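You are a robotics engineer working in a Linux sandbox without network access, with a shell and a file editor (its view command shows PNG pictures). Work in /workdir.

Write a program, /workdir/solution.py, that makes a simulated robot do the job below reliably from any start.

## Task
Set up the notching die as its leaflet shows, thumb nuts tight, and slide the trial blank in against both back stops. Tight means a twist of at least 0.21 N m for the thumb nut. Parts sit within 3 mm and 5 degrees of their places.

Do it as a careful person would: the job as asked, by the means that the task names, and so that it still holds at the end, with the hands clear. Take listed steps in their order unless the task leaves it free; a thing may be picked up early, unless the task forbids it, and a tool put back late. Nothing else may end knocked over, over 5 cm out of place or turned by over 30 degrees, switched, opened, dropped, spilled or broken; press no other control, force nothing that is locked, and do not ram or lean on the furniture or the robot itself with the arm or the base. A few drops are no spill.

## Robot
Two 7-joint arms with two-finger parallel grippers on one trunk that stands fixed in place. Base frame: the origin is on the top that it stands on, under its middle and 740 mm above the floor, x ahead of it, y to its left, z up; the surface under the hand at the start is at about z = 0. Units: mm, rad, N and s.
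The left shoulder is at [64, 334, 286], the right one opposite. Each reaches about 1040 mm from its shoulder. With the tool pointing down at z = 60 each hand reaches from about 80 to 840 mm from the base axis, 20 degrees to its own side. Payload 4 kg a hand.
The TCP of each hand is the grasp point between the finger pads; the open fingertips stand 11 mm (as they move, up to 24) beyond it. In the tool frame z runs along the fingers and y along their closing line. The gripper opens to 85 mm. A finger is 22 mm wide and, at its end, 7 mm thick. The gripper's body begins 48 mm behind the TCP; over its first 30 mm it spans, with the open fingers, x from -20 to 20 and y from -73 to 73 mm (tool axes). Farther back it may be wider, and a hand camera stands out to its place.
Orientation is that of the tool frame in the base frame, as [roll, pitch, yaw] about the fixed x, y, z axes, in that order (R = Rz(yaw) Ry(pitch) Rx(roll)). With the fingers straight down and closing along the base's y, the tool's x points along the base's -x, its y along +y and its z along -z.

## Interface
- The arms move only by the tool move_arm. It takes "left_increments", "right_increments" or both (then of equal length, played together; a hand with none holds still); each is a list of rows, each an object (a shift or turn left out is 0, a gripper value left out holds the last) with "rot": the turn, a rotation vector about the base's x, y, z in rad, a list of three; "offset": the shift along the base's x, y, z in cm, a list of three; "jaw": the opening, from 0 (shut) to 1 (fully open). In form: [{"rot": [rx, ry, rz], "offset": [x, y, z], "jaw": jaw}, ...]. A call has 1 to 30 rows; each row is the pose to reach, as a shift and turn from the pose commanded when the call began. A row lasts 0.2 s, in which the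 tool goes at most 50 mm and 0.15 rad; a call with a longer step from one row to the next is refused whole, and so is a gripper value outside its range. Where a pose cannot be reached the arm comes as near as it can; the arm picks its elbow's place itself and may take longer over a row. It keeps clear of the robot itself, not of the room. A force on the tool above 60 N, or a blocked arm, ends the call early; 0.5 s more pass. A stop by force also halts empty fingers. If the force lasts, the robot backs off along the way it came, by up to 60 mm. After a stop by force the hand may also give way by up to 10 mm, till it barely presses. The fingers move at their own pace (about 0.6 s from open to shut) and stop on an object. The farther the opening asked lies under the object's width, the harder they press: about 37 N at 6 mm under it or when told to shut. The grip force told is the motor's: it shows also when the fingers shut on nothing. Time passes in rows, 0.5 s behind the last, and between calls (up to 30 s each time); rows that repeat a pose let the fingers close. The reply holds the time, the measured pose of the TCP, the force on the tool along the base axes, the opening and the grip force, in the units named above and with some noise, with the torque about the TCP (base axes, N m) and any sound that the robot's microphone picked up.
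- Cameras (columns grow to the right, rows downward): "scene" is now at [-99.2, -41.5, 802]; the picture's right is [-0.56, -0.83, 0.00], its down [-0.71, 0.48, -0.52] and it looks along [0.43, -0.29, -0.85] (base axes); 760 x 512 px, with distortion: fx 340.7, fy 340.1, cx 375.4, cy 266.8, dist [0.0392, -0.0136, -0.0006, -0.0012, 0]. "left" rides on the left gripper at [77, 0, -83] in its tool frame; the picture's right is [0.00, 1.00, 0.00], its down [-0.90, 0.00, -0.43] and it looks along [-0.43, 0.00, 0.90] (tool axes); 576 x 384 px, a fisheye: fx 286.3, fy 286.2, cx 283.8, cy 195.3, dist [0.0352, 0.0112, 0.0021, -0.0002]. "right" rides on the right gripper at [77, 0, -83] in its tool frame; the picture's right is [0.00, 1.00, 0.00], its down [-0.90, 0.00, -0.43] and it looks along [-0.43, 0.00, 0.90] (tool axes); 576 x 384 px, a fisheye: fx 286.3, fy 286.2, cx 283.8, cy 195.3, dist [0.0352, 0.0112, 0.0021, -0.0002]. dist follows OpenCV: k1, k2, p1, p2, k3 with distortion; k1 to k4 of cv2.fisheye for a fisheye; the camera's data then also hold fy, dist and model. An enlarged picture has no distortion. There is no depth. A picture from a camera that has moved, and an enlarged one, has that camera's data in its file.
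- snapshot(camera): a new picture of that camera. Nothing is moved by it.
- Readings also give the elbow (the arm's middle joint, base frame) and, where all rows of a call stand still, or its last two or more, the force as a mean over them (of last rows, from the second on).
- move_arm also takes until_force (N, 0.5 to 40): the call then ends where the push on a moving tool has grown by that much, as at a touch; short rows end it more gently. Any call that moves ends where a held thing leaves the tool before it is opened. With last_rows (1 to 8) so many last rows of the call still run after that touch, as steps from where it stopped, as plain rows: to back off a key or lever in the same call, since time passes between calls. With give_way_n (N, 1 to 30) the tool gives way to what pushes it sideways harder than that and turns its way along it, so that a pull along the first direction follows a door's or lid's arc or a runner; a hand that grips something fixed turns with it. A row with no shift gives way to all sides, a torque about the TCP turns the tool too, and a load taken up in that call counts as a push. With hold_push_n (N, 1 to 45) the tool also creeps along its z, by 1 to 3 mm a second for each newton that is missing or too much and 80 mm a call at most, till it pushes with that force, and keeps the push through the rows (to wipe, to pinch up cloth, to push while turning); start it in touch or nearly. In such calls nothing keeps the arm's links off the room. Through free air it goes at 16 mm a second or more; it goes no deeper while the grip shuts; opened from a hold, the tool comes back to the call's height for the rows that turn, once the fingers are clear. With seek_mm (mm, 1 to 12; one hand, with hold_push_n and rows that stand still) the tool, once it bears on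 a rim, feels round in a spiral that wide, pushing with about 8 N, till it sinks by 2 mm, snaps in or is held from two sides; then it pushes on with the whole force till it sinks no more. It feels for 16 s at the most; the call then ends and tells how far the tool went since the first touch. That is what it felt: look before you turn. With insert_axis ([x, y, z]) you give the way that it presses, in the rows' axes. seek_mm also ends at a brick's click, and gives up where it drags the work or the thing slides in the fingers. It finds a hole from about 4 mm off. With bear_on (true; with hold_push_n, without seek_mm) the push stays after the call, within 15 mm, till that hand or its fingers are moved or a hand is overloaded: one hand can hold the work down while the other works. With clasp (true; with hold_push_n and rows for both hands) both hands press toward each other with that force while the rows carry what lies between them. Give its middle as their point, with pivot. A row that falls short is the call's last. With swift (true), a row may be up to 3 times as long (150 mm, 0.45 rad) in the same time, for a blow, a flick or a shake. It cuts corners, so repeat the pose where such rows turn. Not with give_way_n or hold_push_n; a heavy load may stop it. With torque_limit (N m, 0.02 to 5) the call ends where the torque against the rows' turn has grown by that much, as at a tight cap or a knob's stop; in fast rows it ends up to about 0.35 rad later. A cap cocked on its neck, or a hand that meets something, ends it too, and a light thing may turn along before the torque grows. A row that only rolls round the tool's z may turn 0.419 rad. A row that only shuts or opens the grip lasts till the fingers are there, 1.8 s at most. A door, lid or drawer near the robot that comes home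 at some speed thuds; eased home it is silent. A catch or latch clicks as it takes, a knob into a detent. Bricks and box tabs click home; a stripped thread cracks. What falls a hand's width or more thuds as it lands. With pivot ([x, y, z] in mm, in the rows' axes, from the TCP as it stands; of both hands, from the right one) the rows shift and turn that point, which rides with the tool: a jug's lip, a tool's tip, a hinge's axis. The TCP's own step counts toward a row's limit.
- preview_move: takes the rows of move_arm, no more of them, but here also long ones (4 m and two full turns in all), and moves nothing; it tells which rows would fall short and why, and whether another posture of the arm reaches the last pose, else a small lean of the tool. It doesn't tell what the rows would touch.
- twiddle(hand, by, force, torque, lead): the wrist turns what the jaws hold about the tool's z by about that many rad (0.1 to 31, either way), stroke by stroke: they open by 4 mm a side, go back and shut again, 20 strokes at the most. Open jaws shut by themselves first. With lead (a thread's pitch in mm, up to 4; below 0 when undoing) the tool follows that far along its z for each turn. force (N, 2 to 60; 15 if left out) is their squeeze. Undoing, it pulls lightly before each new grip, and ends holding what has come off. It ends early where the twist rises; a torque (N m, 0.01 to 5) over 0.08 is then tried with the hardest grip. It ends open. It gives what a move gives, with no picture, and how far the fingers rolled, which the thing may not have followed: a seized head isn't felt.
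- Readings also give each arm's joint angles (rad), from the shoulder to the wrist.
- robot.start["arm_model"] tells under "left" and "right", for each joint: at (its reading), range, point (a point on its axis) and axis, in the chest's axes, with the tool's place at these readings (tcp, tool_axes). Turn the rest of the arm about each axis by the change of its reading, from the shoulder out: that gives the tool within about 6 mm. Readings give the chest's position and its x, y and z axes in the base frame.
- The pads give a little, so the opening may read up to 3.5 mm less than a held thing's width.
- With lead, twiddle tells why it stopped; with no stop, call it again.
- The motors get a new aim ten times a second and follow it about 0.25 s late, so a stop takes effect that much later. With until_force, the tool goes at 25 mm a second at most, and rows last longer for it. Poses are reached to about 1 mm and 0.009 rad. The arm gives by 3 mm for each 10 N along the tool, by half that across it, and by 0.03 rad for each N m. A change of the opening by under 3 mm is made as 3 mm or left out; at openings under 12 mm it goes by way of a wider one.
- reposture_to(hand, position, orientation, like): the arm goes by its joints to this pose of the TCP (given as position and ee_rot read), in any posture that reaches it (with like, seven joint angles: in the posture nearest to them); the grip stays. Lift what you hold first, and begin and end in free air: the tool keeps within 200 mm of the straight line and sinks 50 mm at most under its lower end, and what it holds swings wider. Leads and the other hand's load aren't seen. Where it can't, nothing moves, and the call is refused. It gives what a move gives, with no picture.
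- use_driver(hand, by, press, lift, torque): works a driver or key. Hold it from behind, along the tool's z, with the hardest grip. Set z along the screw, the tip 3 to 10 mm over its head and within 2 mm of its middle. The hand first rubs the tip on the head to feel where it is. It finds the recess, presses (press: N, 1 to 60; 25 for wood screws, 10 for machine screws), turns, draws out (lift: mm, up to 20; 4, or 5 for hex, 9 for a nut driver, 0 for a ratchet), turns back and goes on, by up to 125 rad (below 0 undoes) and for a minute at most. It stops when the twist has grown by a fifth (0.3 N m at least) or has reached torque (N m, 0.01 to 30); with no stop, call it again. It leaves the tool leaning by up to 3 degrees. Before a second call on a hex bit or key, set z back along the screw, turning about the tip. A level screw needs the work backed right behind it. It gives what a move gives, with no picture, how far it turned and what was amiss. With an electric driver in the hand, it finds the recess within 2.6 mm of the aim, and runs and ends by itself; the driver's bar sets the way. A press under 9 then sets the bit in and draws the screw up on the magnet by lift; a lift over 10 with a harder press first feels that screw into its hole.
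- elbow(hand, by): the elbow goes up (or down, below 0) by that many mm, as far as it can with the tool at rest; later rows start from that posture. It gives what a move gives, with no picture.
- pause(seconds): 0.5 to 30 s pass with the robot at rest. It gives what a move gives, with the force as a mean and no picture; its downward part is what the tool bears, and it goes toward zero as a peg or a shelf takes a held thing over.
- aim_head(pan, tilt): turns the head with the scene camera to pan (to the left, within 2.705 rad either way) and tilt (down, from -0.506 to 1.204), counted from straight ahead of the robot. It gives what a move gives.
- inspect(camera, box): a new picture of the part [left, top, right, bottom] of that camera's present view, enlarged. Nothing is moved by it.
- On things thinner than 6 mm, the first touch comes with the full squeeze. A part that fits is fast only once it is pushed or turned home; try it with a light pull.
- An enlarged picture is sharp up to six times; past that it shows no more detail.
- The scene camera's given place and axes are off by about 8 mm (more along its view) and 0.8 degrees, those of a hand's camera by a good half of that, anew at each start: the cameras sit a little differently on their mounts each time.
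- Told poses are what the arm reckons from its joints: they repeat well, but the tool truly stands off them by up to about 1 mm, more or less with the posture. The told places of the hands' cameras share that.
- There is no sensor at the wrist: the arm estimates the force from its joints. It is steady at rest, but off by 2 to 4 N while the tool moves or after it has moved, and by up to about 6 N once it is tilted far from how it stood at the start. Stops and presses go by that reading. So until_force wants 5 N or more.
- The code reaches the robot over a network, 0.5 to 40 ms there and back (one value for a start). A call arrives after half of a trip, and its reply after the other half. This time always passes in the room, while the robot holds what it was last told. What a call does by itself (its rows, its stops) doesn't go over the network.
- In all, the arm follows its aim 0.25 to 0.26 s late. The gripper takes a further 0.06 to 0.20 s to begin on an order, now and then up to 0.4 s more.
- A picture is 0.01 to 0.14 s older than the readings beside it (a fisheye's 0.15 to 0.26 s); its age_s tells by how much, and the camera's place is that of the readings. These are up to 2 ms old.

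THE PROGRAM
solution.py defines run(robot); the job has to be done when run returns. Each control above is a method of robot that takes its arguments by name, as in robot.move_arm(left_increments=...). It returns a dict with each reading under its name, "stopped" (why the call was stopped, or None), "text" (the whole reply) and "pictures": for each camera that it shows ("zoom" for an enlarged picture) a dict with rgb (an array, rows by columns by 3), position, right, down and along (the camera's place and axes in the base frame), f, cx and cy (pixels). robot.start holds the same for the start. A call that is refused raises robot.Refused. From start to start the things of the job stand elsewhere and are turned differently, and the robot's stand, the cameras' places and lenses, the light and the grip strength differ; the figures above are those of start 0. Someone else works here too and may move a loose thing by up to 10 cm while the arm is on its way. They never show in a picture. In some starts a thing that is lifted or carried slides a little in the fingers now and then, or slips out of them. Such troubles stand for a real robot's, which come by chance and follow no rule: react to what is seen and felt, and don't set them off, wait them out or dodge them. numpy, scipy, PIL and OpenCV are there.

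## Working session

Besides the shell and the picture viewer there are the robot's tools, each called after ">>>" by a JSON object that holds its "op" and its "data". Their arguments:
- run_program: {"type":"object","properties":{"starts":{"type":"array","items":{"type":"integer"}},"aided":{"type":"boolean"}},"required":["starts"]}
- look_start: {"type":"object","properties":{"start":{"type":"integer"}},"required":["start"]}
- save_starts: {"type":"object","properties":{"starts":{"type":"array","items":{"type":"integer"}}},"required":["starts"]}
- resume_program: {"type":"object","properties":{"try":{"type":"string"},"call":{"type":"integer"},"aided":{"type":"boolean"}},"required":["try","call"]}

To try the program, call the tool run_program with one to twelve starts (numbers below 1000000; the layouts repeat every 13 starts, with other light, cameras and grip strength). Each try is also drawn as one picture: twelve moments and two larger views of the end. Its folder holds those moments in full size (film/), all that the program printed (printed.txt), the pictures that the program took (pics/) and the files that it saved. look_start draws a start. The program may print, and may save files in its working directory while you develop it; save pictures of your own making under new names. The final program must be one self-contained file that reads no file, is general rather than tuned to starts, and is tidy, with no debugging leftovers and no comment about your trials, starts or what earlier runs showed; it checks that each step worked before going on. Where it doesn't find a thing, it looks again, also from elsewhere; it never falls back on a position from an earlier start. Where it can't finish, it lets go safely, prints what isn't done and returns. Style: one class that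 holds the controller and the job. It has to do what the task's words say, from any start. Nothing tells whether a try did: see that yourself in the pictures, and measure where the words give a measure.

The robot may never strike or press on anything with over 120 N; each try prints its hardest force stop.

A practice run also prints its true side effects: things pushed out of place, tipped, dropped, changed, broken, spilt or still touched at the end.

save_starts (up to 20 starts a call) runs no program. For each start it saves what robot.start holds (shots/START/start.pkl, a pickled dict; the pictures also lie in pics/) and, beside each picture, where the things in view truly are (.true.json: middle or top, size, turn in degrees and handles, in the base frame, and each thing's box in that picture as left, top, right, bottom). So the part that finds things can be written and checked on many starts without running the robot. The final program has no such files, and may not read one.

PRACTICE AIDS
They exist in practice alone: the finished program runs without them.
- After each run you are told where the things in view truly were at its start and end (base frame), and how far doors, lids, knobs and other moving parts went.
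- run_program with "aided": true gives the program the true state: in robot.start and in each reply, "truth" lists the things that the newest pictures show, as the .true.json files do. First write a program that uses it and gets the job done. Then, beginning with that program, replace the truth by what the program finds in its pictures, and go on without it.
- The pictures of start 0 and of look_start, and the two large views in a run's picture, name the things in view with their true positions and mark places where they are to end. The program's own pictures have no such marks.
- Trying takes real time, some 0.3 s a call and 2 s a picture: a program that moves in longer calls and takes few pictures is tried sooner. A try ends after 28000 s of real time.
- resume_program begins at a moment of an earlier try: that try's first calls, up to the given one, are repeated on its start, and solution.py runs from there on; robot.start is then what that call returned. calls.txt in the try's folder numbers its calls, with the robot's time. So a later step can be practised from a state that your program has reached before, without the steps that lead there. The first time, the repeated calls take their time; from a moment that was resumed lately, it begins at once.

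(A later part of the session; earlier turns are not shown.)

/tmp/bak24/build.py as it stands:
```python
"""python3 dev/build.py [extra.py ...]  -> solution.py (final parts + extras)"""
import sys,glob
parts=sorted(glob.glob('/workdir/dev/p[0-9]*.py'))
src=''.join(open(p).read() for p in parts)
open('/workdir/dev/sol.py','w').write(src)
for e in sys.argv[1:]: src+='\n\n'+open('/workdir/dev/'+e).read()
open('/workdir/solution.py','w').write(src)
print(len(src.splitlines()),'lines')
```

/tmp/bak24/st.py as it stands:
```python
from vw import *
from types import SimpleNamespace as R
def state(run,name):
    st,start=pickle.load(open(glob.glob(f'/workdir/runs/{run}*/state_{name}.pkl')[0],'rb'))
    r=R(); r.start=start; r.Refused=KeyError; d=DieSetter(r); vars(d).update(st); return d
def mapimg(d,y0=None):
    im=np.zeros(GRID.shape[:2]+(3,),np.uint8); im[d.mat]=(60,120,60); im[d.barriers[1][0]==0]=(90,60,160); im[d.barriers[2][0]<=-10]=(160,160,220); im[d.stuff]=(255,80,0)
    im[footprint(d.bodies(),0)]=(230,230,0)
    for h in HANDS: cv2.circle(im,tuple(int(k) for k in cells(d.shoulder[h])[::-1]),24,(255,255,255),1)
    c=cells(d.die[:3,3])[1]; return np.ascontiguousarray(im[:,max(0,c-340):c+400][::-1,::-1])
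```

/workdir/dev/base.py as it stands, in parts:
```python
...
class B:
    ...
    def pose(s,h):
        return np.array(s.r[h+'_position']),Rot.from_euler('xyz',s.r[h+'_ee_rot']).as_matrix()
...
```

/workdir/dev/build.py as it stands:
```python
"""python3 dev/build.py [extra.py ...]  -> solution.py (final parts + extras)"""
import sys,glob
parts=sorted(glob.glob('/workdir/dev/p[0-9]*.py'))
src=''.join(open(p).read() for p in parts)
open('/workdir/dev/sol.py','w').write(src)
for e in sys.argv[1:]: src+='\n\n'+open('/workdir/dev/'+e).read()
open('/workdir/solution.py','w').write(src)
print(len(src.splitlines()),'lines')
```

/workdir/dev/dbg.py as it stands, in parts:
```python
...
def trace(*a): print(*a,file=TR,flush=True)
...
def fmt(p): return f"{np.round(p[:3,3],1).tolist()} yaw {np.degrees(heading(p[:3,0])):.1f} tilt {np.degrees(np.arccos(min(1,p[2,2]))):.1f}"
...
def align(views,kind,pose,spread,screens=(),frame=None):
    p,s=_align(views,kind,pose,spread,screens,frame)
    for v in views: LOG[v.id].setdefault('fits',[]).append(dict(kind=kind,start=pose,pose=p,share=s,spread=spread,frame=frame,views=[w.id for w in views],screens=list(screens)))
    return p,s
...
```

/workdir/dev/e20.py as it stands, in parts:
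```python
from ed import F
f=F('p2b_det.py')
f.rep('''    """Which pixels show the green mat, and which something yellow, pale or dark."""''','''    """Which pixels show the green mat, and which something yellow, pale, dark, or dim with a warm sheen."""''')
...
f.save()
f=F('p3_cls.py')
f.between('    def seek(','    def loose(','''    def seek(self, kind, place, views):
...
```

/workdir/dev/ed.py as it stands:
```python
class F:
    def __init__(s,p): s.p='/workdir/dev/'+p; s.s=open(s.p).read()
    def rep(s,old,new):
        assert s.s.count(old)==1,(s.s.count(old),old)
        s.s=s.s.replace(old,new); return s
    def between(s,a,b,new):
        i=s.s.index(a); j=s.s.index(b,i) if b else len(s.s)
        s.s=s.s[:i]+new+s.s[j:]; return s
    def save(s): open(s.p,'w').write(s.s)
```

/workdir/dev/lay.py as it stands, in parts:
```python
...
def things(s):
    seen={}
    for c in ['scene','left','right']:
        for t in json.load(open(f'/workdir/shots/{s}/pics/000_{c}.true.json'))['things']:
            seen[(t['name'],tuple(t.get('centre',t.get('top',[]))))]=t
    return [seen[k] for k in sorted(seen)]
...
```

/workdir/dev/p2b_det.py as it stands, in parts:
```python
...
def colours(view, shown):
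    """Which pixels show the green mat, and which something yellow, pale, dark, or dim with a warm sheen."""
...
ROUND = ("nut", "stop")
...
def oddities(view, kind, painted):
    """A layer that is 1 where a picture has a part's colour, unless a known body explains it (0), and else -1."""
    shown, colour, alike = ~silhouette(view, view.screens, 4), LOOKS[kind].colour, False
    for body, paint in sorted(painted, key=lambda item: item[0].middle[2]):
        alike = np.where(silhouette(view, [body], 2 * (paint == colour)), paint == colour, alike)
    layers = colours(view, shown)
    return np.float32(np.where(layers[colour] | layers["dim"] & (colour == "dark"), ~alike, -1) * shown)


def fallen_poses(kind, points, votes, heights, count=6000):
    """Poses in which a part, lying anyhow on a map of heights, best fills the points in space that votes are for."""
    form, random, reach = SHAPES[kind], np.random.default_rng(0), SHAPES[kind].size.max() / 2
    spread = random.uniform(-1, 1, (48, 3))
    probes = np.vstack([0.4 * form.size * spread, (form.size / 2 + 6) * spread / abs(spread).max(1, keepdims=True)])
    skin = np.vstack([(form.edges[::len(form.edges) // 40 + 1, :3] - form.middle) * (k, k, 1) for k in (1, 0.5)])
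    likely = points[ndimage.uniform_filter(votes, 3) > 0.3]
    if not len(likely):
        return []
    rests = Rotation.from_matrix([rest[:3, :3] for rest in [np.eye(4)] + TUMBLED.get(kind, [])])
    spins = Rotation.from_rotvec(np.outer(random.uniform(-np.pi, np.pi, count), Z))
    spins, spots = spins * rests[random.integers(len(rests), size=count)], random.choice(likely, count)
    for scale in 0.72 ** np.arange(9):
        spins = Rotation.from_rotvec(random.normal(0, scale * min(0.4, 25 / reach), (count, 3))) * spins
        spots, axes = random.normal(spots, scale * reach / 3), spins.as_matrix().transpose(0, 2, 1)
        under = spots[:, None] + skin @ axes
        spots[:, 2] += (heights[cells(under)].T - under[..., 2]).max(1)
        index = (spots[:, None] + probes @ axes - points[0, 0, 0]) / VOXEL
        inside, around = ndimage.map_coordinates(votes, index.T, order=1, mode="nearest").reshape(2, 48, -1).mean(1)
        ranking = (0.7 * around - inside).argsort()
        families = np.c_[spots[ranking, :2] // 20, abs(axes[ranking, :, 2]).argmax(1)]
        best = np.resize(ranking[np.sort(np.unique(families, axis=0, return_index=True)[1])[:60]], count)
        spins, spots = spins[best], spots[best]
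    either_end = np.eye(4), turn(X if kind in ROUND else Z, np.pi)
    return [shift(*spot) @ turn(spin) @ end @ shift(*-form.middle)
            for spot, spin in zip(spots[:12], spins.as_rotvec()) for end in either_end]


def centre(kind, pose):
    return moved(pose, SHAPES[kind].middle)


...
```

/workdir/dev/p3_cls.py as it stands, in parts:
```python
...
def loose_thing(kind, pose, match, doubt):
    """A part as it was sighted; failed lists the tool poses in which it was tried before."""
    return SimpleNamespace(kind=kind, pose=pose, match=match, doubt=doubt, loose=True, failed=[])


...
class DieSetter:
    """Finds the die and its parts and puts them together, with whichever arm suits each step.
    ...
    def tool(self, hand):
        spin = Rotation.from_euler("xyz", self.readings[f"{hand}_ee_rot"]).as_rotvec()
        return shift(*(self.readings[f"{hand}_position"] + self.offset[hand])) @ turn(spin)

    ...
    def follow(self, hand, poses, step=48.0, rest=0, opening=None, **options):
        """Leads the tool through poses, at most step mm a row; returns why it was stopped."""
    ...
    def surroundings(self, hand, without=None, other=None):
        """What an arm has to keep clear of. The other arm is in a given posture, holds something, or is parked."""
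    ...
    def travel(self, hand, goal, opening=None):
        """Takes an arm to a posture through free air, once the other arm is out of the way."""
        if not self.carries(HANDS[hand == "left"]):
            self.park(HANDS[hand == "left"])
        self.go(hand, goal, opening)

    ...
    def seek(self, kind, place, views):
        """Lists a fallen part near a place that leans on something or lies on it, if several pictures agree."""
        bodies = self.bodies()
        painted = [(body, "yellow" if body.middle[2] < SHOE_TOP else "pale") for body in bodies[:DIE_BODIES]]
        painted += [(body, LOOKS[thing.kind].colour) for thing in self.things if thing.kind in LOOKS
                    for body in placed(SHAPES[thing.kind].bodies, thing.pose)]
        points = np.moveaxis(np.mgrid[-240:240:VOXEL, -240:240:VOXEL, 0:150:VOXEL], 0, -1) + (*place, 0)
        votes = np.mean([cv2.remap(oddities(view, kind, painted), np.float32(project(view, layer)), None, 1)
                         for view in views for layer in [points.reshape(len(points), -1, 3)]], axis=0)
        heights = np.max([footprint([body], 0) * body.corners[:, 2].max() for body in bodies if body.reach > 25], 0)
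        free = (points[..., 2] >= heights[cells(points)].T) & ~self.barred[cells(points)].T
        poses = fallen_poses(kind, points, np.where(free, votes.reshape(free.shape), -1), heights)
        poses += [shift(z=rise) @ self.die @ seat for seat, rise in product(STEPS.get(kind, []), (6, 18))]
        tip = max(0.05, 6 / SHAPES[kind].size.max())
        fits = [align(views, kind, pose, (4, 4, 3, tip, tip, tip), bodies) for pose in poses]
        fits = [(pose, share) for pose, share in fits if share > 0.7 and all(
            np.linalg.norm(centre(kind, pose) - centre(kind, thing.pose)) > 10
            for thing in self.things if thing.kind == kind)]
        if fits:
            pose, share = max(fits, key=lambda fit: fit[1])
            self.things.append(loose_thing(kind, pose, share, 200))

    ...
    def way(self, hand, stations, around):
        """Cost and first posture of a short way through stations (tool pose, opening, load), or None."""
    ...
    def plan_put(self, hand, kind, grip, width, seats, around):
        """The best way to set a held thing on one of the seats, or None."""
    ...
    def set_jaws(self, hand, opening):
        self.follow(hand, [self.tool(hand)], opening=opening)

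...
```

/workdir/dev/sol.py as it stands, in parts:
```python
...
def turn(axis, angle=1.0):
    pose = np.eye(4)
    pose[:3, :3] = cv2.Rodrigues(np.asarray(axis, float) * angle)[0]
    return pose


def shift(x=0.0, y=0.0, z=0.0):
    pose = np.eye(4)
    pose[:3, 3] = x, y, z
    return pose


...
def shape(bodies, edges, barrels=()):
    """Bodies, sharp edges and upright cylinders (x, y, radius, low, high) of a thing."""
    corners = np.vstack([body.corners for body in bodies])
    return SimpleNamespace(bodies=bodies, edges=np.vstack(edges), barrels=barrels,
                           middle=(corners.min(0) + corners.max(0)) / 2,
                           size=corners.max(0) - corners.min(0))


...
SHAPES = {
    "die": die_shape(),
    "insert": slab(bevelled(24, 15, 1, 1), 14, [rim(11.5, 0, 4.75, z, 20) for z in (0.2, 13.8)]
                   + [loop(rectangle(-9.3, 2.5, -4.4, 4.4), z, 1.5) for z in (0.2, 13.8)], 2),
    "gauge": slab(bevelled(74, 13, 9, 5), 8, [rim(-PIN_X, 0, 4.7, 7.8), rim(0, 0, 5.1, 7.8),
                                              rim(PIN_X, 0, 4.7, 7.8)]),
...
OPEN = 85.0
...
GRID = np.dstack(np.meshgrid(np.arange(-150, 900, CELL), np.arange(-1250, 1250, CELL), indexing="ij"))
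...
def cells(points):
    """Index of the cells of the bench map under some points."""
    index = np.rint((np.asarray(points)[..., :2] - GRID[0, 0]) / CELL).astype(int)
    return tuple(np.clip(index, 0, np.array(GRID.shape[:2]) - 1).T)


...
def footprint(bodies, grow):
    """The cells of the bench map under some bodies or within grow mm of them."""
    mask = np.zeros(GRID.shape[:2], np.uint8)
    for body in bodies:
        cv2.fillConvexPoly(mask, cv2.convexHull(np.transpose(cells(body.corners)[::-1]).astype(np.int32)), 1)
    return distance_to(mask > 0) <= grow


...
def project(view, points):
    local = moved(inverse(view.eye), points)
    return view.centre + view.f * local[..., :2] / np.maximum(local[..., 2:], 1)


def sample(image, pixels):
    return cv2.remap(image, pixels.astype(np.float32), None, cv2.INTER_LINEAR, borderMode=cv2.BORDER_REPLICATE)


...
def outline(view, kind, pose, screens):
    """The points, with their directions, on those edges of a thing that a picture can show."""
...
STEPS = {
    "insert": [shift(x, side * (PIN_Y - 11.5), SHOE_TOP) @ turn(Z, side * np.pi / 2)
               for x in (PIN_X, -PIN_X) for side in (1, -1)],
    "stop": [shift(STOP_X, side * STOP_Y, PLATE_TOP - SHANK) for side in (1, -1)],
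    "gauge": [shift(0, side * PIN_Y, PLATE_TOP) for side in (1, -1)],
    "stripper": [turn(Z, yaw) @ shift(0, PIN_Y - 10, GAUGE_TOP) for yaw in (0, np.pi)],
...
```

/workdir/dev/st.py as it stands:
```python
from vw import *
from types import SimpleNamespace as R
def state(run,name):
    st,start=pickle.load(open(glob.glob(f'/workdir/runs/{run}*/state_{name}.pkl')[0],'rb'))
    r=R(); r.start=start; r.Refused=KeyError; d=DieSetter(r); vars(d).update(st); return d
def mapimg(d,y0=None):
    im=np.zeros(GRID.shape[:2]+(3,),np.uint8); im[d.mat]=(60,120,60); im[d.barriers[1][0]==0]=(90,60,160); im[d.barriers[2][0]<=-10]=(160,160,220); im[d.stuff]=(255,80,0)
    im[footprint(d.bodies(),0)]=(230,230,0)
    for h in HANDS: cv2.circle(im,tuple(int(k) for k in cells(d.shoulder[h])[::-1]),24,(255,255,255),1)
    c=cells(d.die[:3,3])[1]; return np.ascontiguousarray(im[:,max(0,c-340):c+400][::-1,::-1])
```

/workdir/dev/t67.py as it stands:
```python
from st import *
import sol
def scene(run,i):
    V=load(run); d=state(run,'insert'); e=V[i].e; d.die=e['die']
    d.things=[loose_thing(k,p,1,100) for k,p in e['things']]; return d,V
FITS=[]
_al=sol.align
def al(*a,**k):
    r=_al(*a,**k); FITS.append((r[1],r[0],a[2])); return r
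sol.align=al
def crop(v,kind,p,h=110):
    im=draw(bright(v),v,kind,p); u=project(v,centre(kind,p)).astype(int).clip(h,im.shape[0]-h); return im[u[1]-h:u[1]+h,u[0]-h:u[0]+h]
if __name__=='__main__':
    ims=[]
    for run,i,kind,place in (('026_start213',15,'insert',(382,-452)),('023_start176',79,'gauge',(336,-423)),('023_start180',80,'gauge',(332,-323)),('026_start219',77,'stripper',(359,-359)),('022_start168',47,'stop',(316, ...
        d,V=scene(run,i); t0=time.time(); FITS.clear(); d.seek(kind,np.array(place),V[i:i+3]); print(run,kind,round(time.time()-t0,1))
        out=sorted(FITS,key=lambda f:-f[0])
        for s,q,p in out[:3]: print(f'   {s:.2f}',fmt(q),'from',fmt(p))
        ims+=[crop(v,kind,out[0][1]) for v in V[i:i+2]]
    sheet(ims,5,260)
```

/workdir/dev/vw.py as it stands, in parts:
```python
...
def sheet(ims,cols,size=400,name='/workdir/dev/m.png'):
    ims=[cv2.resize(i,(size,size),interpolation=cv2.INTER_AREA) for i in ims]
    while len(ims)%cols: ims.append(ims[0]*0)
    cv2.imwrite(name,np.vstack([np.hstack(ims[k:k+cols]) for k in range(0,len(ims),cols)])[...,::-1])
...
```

View /workdir/dev/m.png

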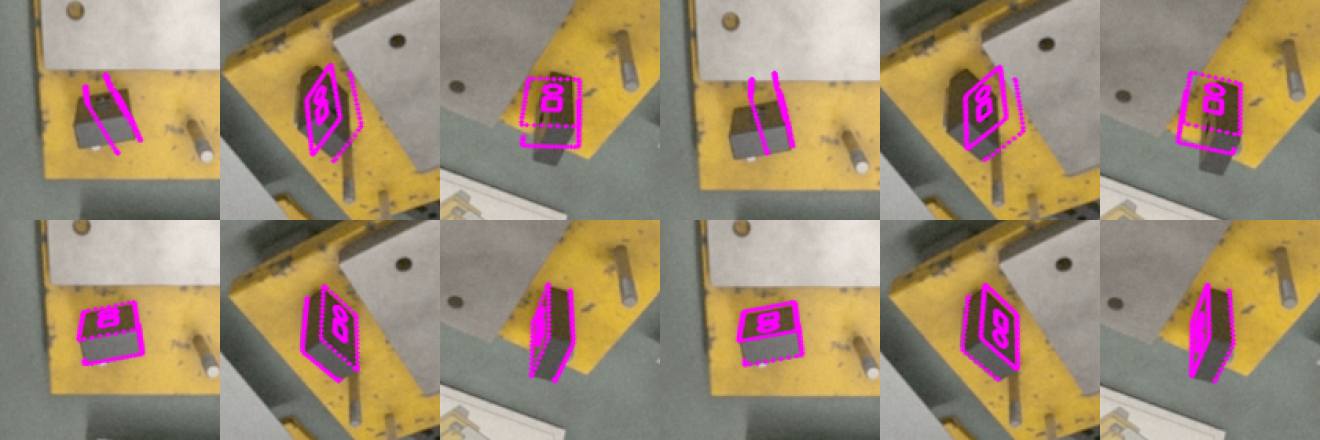

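```bash
cd /workdir/dev; python3 - <<'E'
from ed import F
f=F('p2b_det.py')
f.rep('''    spread = random.uniform(-1, 1, (48, 3))
    probes = np.vstack([0.4 * form.size * spread, (form.size / 2 + 6) * spread / abs(spread).max(1, keepdims=True)])
''','''    cube = np.array([point for point in product((-1, -0.5, 0, 0.5, 1), (-1, 0, 1), (-1, 0, 1)) if any(point[1:])])
    probes = np.vstack([cube * form.size * (0.3 if kind in ROUND else 0.42), cube * (form.size / 2 + 4)])
''')
f.rep('''        inside, around = ndimage.map_coordinates(votes, index.T, order=1, mode="nearest").reshape(2, 48, -1).mean(1)
        ranking = (0.7 * around - inside).argsort()
        families = np.c_[spots[ranking, :2] // 20, abs(axes[ranking, :, 2]).argmax(1)]
''','''        inside, around = np.split(ndimage.map_coordinates(votes, index.T, order=1, mode="nearest"), 2)
        ranking = (around.clip(0) - inside).mean(0).argsort()
        families = np.c_[spots[ranking, :2] // 20, abs(axes[ranking]).argmax(2)]
''')
f.save()
E
python3 build.py dbg.py; sed -i 's/    d.things=\[loose_thing(k,p,1,100) for k,p in e\[.things.\]\]; return d,V/    d.things=[loose_thing(k,p,1,100) for k,p in e["things"]]\n    if not d.barred.any(): d.map_obstacles(); d.bar_leaflets()\n    return d,V/' t67.py; python3 t67.py
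```

```text
2459 lines
026_start213 insert 5.1
   0.90 [384.6, -443.0, 73.2] yaw -75.7 tilt 90.9 from [385.5, -446.9, 72.6] yaw 86.8 tilt 81.8
   0.90 [381.9, -429.2, 72.6] yaw -90.8 tilt 89.2 from [381.1, -428.9, 73.8] yaw 74.6 tilt 93.3
   0.85 [384.8, -443.2, 73.8] yaw -7.4 tilt 90.6 from [380.2, -447.0, 73.5] yaw 27.3 tilt 83.1
023_start176 gauge 4.5
   0.99 [333.9, -634.6, 66.7] yaw 0.9 tilt 0.5 from [332.7, -636.8, 70.0] yaw 0.3 tilt 0.0
   0.73 [329.1, -627.8, 78.6] yaw -0.4 tilt 2.7 from [332.7, -636.8, 82.0] yaw 0.3 tilt 0.0
   0.67 [563.2, -439.4, 69.9] yaw -161.2 tilt 96.3 from [564.4, -437.6, 69.5] yaw -177.9 tilt 90.8
023_start180 gauge 4.6
   0.99 [331.5, -323.4, 76.8] yaw 0.3 tilt 8.6 from [331.5, -322.8, 82.0] yaw 0.2 tilt 0.0
   0.99 [331.5, -323.3, 76.6] yaw 0.3 tilt 8.7 from [331.5, -322.8, 70.0] yaw 0.2 tilt 0.0
   0.51 [328.7, -531.8, 82.5] yaw -0.1 tilt 1.4 from [332.2, -535.8, 82.0] yaw 0.2 tilt 0.0
026_start219 stripper 6.0
   1.00 [389.4, -350.7, 69.3] yaw 7.1 tilt 12.7 from [400.1, -350.3, 68.6] yaw 5.6 tilt 7.6
   1.00 [389.4, -350.6, 69.3] yaw 7.1 tilt 13.5 from [394.8, -350.1, 71.9] yaw 6.9 tilt 17.4
   1.00 [389.3, -350.6, 69.2] yaw 7.1 tilt 13.7 from [379.4, -351.6, 72.6] yaw 5.7 tilt 20.8
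022_start168 stop 3.8
   0.92 [303.7, -30.4, 16.5] yaw 76.8 tilt 112.2 from [306.2, -21.3, 21.0] yaw 93.5 tilt 130.0
   0.92 [303.8, -30.4, 16.0] yaw 70.4 tilt 111.2 from [306.7, -22.0, 19.7] yaw 88.5 tilt 126.4
   0.92 [303.9, -30.3, 16.2] yaw 77.9 tilt 111.6 from [307.0, -21.1, 20.7] yaw 95.0 tilt 129.3
```

```bash
cd /workdir/dev; cat > t69.py <<'E'
from t67 import *
d,V=scene('023_start176',79); d.seek('gauge',np.array((336,-423)),V[79:82])
for s,q,p in FITS[:24:2]: print(f'   {s:.2f}',centre('gauge',p).round(),p[:3,2].round(2),d.barred[cells(p[:3,3])])
print([(t.kind,t.pose[:3,3].round().tolist()) for t in d.things if t.kind in('gauge','blank')], GRID[d.barred].min(0))
E
python3 t69.py; grep -A12 -m1 ">> seek" ../runs/023_start176/trace.txt | grep "<<" | cut -c1-200
```

```text
   0.60 [ 519. -448.   61.] [ 0.06 -0.99 -0.15] False
   0.44 [ 552. -444.   47.] [ 0.04 -1.   -0.01] False
   0.50 [ 522. -448.   59.] [ 0.06 -0.99 -0.15] False
   0.47 [ 528. -443.   52.] [ 0.07 -1.   -0.02] False
   0.65 [ 513. -458.   63.] [ 0.89 -0.    0.46] False
   0.47 [ 538. -444.   57.] [ 0.02 -0.99 -0.11] False
   0.46 [ 525. -446.   57.] [ 0.13 -0.99 -0.06] False
   0.56 [ 551. -442.   70.] [ 0.18 -0.98  0.02] False
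   0.43 [ 519. -447.   57.] [ 0.16 -0.99  0.01] False
   0.43 [ 518. -447.   57.] [ 0.18 -0.98  0.06] False
   0.64 [ 521. -504.   39.] [ 0.9  -0.11  0.42] False
   0.67 [ 564. -442.   69.] [ 0.   -1.   -0.01] False
[('blank', [250.0, -242.0, 40.0]), ('gauge', [333.0, -637.0, 63.0]), ('gauge', [329.0, -628.0, 79.0])] [  444. -1250.]
<< seek []
```

```bash
cd /workdir/dev; python3 - <<'E'
from ed import F
f=F('p2b_det.py')
f.rep("spots[ranking, :2] // 20,","spots[ranking, :2] // max(20, reach),").rep("zip(spots[:12], spins","zip(spots[:20], spins")
f.save()
f=F('p3_cls.py')
f.between('''        poses += [shift(z=rise) @ self.die @ seat''','''        if fits:
            pose, share = max(fits, key=lambda fit: fit[1])
            self.things.append(loose_thing(kind, pose, share, 200))''','''        seats = filter(vacant, (self.die @ seat for seat in STEPS.get(kind, [])))
        poses += [shift(z=rise) @ seat for seat, rise in product(seats, (6, 18))]
        tip = max(0.05, 6 / SHAPES[kind].size.max())
        fits = [align(views, kind, pose, (4, 4, 3, tip, tip, tip), bodies) for pose in poses]
        fits = [(pose, share) for pose, share in fits if share > 0.7 and vacant(pose)]
''')
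f.rep('''        bodies = self.bodies()
        painted = [(body, "yellow"''','''        def vacant(pose):
            return all(np.linalg.norm(centre(kind, pose) - centre(kind, thing.pose)) > 10
                       for thing in self.things if thing.kind == kind)

        bodies = self.bodies()
        painted = [(body, "yellow"''')
f.rep('''        votes = np.mean([cv2.remap(oddities(view, kind, painted), np.float32(project(view, layer)), None, 1)
                         for view in views for layer in [points.reshape(len(points), -1, 3)]], axis=0)
''','''        votes = np.mean([sample(oddities(view, kind, painted), project(view, points.reshape(len(points), -1, 3)))
                         for view in views], axis=0)
''')
f.save()
f=F('p2b_det.py')
f.rep('''    layers = colours(view, shown)
    return np.float32(np.where(layers[colour] |''','''    layers = colours(view, shown)
    shown[[0, -1]] = shown[:, [0, -1]] = False
    return np.float32(np.where(layers[colour] |''').save()
E
python3 build.py dbg.py; cat > t69.py <<'E'
from t67 import *
for bar in (0,1):
    d,V=scene('023_start176',79); FITS.clear()
    if bar: d.barred|=GRID[...,0]>460
    n=len(d.things); d.seek('gauge',np.array((336,-423)),V[79:82]); print([(fmt(t.pose),t.match) for t in d.things[n:]])
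    for s,q,p in sorted(FITS,key=lambda f:-f[0])[:4]: print(f'   {s:.2f}',fmt(q),'from',fmt(p))
s,q,p=max(FITS,key=lambda f:f[0]); sheet([crop(v,'gauge',q) for v in V[79:82]],3,300)
E
python3 t69.py; python3 t67.py | grep -A1 start | grep -v "^--"
```

```text
2463 lines
[]
   0.66 [505.1, -563.8, 32.2] yaw 68.2 tilt 55.5 from [511.2, -563.0, 38.0] yaw 69.6 tilt 58.3
   0.66 [505.1, -563.8, 32.2] yaw -111.8 tilt 55.5 from [511.2, -563.0, 38.0] yaw -110.4 tilt 58.3
   0.62 [516.1, -446.7, 59.6] yaw -172.0 tilt 85.4 from [517.1, -449.7, 59.0] yaw -172.1 tilt 81.5
   0.62 [516.1, -446.7, 59.6] yaw 8.0 tilt 85.4 from [517.1, -449.7, 59.0] yaw 7.9 tilt 81.5
[]
   0.56 [352.5, -309.6, 44.7] yaw 20.6 tilt 88.7 from [354.1, -301.6, 45.0] yaw 23.7 tilt 81.2
   0.56 [352.5, -309.6, 44.7] yaw -159.4 tilt 88.7 from [354.1, -301.6, 45.0] yaw -156.3 tilt 81.2
   0.55 [353.7, -309.1, 44.9] yaw 20.5 tilt 88.0 from [353.9, -299.5, 44.7] yaw 20.8 tilt 80.1
   0.55 [353.7, -309.1, 44.9] yaw -159.5 tilt 88.0 from [353.9, -299.5, 44.7] yaw -159.2 tilt 80.1
026_start213 insert 7.7
   0.90 [381.9, -429.2, 72.5] yaw -92.8 tilt 89.2 from [381.7, -429.3, 73.5] yaw 85.0 tilt 92.0
023_start176 gauge 7.6
   0.66 [505.1, -563.8, 32.2] yaw 68.2 tilt 55.5 from [511.2, -563.0, 38.0] yaw 69.6 tilt 58.3
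023_start180 gauge 7.1
   0.99 [331.5, -323.4, 76.8] yaw 0.3 tilt 8.6 from [331.5, -322.8, 82.0] yaw 0.2 tilt 0.0
026_start219 stripper 9.1
   0.61 [390.6, -349.9, 75.0] yaw 6.9 tilt 26.9 from [393.0, -348.9, 74.7] yaw 6.1 tilt 32.0
022_start168 stop 5.6
   0.93 [303.4, -30.4, 17.1] yaw -150.0 tilt 113.6 from [304.4, -22.4, 21.7] yaw -135.3 tilt 131.8
```

```bash
cd /workdir/dev; python3 - <<'E'
from ed import F
f=F('p2b_det.py')
f.rep("spots[ranking, :2] // max(20, reach),","spots[ranking, :2] // max(15, reach / 3),")
f.rep('''def centre(kind, pose):''','''def refined(views, kind, pose, screens):
    """Fits a part's edges from a pose that is rough in every way."""
    form = SHAPES[kind]
    spread = np.r_[5, 5, 5, 10 / np.hypot(form.size[[1, 2, 0]], form.size[[2, 0, 1]])]
    for scale in (1, 0.5):
        pose, share = align(views, kind, pose, scale * spread, screens, pose @ shift(*form.middle))
    return pose, share


def centre(kind, pose):''')
f.save()
f=F('p3_cls.py')
f.rep('''        tip = max(0.05, 6 / SHAPES[kind].size.max())
        fits = [align(views, kind, pose, (4, 4, 3, tip, tip, tip), bodies) for pose in poses]
''','''        fits = [refined(views, kind, pose, bodies) for pose in poses]
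''').save()
E
python3 build.py dbg.py; python3 t69.py; python3 t67.py | grep -A1 start | grep -v "^--"; python3 t69.py >/dev/null
```

```text
2471 lines
[('[515.1, -504.6, 29.3] yaw 97.1 tilt 61.9', np.float64(0.7041800643086816))]
   0.70 [515.1, -504.6, 29.3] yaw 97.1 tilt 61.9 from [514.8, -504.3, 30.0] yaw 97.6 tilt 61.6
   0.69 [514.8, -504.3, 30.0] yaw 97.6 tilt 61.6 from [518.3, -504.5, 36.3] yaw 94.0 tilt 63.7
   0.68 [518.6, -444.2, 69.4] yaw 19.1 tilt 96.2 from [518.7, -444.0, 69.5] yaw 19.3 tilt 96.6
   0.68 [518.7, -444.0, 69.5] yaw 19.3 tilt 96.6 from [517.3, -445.1, 67.4] yaw 18.0 tilt 88.3
[]
   0.55 [359.9, -302.1, 36.4] yaw 39.4 tilt 53.4 from [365.3, -298.7, 38.9] yaw 37.6 tilt 45.0
   0.55 [366.3, -300.0, 36.8] yaw -135.5 tilt 54.1 from [369.3, -298.7, 39.0] yaw -140.4 tilt 40.0
   0.54 [365.4, -300.1, 36.5] yaw -136.0 tilt 54.5 from [366.3, -300.0, 36.8] yaw -135.5 tilt 54.1
   0.54 [360.7, -302.3, 36.8] yaw 40.6 tilt 54.7 from [361.6, -302.2, 37.2] yaw 41.3 tilt 54.8
026_start213 insert 12.7
   0.92 [384.7, -442.8, 71.9] yaw -97.0 tilt 91.6 from [385.4, -438.4, 67.4] yaw -178.8 tilt 88.6
023_start176 gauge 11.9
   0.70 [515.1, -504.6, 29.3] yaw 97.1 tilt 61.9 from [514.8, -504.3, 30.0] yaw 97.6 tilt 61.6
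023_start180 gauge 14.0
   0.99 [331.5, -323.5, 76.6] yaw 0.3 tilt 9.6 from [331.5, -322.8, 70.0] yaw 0.2 tilt 0.0
026_start219 stripper 16.5
   1.00 [389.3, -350.7, 69.3] yaw 7.1 tilt 13.1 from [384.7, -350.1, 73.5] yaw 9.2 tilt 21.7
022_start168 stop 9.1
   0.94 [303.5, -30.7, 15.2] yaw -152.7 tilt 109.0 from [303.5, -30.6, 15.6] yaw -151.8 tilt 110.0
```

View /workdir/dev/m.png

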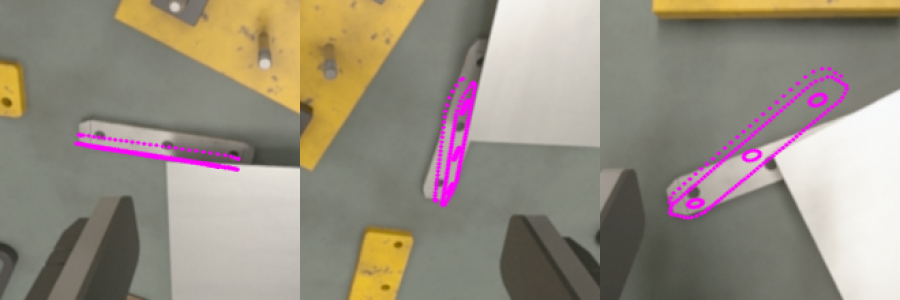

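```bash
cd /workdir/dev; python3 - <<'E'
from ed import F
f=F('p2b_det.py')
f.rep('''    """Fits a part's edges from a pose that is rough in every way."""''','''    """Fits a part's edges from a pose that is rough in every way; a fit that is mostly hidden counts less."""''')
f.rep('''pose @ shift(*form.middle))
    return pose, share
''','''pose @ shift(*form.middle))
    visible, whole = (sum(len(outline(view, kind, pose, hiding)) for view in views) for hiding in (screens, []))
    return pose, share * min(1, 2 * visible / (whole + 1))
''')
f.rep("zip(spots[:20], spins","zip(spots[:14], spins")
f.save()
f=F('p3_cls.py')
f.between('''        votes = np.mean([sample(oddities''','''        seats = filter(vacant''','''        votes = np.mean([sample(oddities(view, kind, painted), project(view, points.reshape(len(points), -1, 3)))
                         for view in views], axis=0).reshape(points.shape[:3]) - 2 * self.barred[cells(points)].T
        heights = np.max([footprint([body], 0) * body.corners[:, 2].max() for body in bodies if body.reach > 25], 0)
        poses = fallen_poses(kind, points, votes, heights) + fallen_poses(kind, points, votes, 0 * heights)[:12]
''')
f.rep("if share > 0.7 and vacant(pose)]","if share > 0.75 and vacant(pose)]")
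f.save()
E
python3 build.py dbg.py; python3 t69.py; python3 t67.py | grep -A1 start | grep -v "^--"; cat x5.py; ls x*.py
```

```text
2471 lines
[('[347.2, -288.3, -0.1] yaw -159.9 tilt 6.4', np.float64(0.9605911330049262))]
   0.97 [347.1, -288.2, 0.6] yaw 20.2 tilt 8.0 from [352.1, -287.7, 4.8] yaw 21.3 tilt 4.9
   0.97 [347.3, -288.3, 0.0] yaw -159.8 tilt 6.9 from [352.1, -287.7, 4.8] yaw -158.7 tilt 4.9
   0.96 [347.2, -288.3, -0.1] yaw -159.9 tilt 6.4 from [347.3, -288.3, 0.0] yaw -159.8 tilt 6.9
   0.95 [347.2, -288.5, -0.0] yaw 20.1 tilt 5.3 from [347.1, -288.2, 0.6] yaw 20.2 tilt 8.0
[('[347.1, -288.3, 0.1] yaw 20.1 tilt 6.6', np.float64(0.9654320987654321))]
   0.97 [347.2, -288.5, 0.4] yaw -159.8 tilt 6.5 from [343.2, -291.8, 7.8] yaw -158.3 tilt 7.7
   0.97 [347.2, -288.3, 0.3] yaw 20.2 tilt 6.9 from [350.9, -287.6, 3.8] yaw 20.8 tilt 3.3
   0.97 [347.1, -288.3, 0.1] yaw 20.1 tilt 6.6 from [347.2, -288.3, 0.3] yaw 20.2 tilt 6.9
   0.97 [347.6, -288.8, -1.3] yaw 20.1 tilt 1.8 from [347.4, -288.8, -0.5] yaw 20.2 tilt 3.0
026_start213 insert 12.8
   0.92 [384.7, -442.8, 72.0] yaw -91.0 tilt 91.7 from [388.6, -439.9, 72.8] yaw 123.4 tilt 84.7
023_start176 gauge 13.5
   0.97 [347.1, -288.2, 0.6] yaw 20.2 tilt 8.0 from [352.1, -287.7, 4.8] yaw 21.3 tilt 4.9
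023_start180 gauge 16.7
   0.99 [331.5, -323.5, 76.6] yaw 0.3 tilt 9.6 from [331.5, -322.8, 70.0] yaw 0.2 tilt 0.0
026_start219 stripper 17.3
   1.00 [389.3, -350.7, 69.3] yaw 7.1 tilt 13.2 from [392.5, -351.3, 68.2] yaw 7.2 tilt 11.0
022_start168 stop 10.5
   0.94 [303.3, -30.7, 15.6] yaw -0.4 tilt 109.6 from [303.5, -30.6, 15.6] yaw 0.1 tilt 110.0
DieSetter.tighten=lambda self,nut: True
x1.py
x2.py
x3.py
x4.py
x5.py
x6.py
x7.py
x8.py
```

```bash
cd /workdir/dev; cat > x9.py <<'E'
# practice only: lets go of one part of each kind over the die, to exercise the recovery
DieSetter.tighten=lambda self,nut: True
DieSetter.insert_blank=lambda self: True
_put=DieSetter.put; DROPPED={}; RNG=[]
NAMES={'insert':'die insert','stop':'back stop','gauge':'side gauge','stripper':'stripper','nut':'thumb nut'}
def put(self,seats):
    load=self.load; kind,hand=load.thing.kind,load.hand
    if not RNG: RNG.append(np.random.default_rng(int(self.robot.start['pictures']['scene']['rgb'].sum())))
    r=RNG[0]
    if kind not in DROPPED and (len(seats)==1 or r.random()<1/len(seats)):
        plan=self.plan_put(hand,kind,load.grip,load.width,seats,self.surroundings(hand))
        if plan:
            DROPPED[kind]=1; self.travel(hand,plan.joints); t=self.tool(hand)
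            off=r.normal(0,18,2)+0.3*r.random()*(self.die[:2,3]-t[:2,3]); tip=r.normal(0,0.15); tip=tip if t[2,2]<-.95 else 0
            g=shift(*off,12)@t@turn(Y,tip)@turn(Z,r.normal(0,.12))
            trace('>> INJECT',kind,off.round(),round(tip,2)); self.follow(hand,[g],step=15,rest=1); self.set_jaws(hand,min(load.width+25,OPEN))
    return _put(self,seats)
DieSetter.put=put
_find=DieSetter.find
def find(self,kind,wanted=1):
    try: return _find(self,kind,wanted)
    finally:
        if kind in DROPPED:
            T=self.readings.get('truth') or []; T=T['things'] if isinstance(T,dict) else T
            trace('   TRUTH',[(t['centre'],t['yaw'],t['tilt']) for t in T if NAMES[kind] in t['name'] and 'centre' in t and np.linalg.norm(np.subtract(t['centre'][:2],self.die[:2,3]))<260])
DieSetter.find=find
E
python3 build.py dbg.py x9.py; python3 -c "
import json,glob
d=json.load(open('/workdir/shots/0/pics/000_scene.true.json')); print({t['name'] for t in d['things']})"
```

```text
2499 lines
{'clamp washer', 'trial blank', 'side gauge', 'hairpin strap', 'thumb nut', 'back stop', 'die insert', 'stripper bar'}
```

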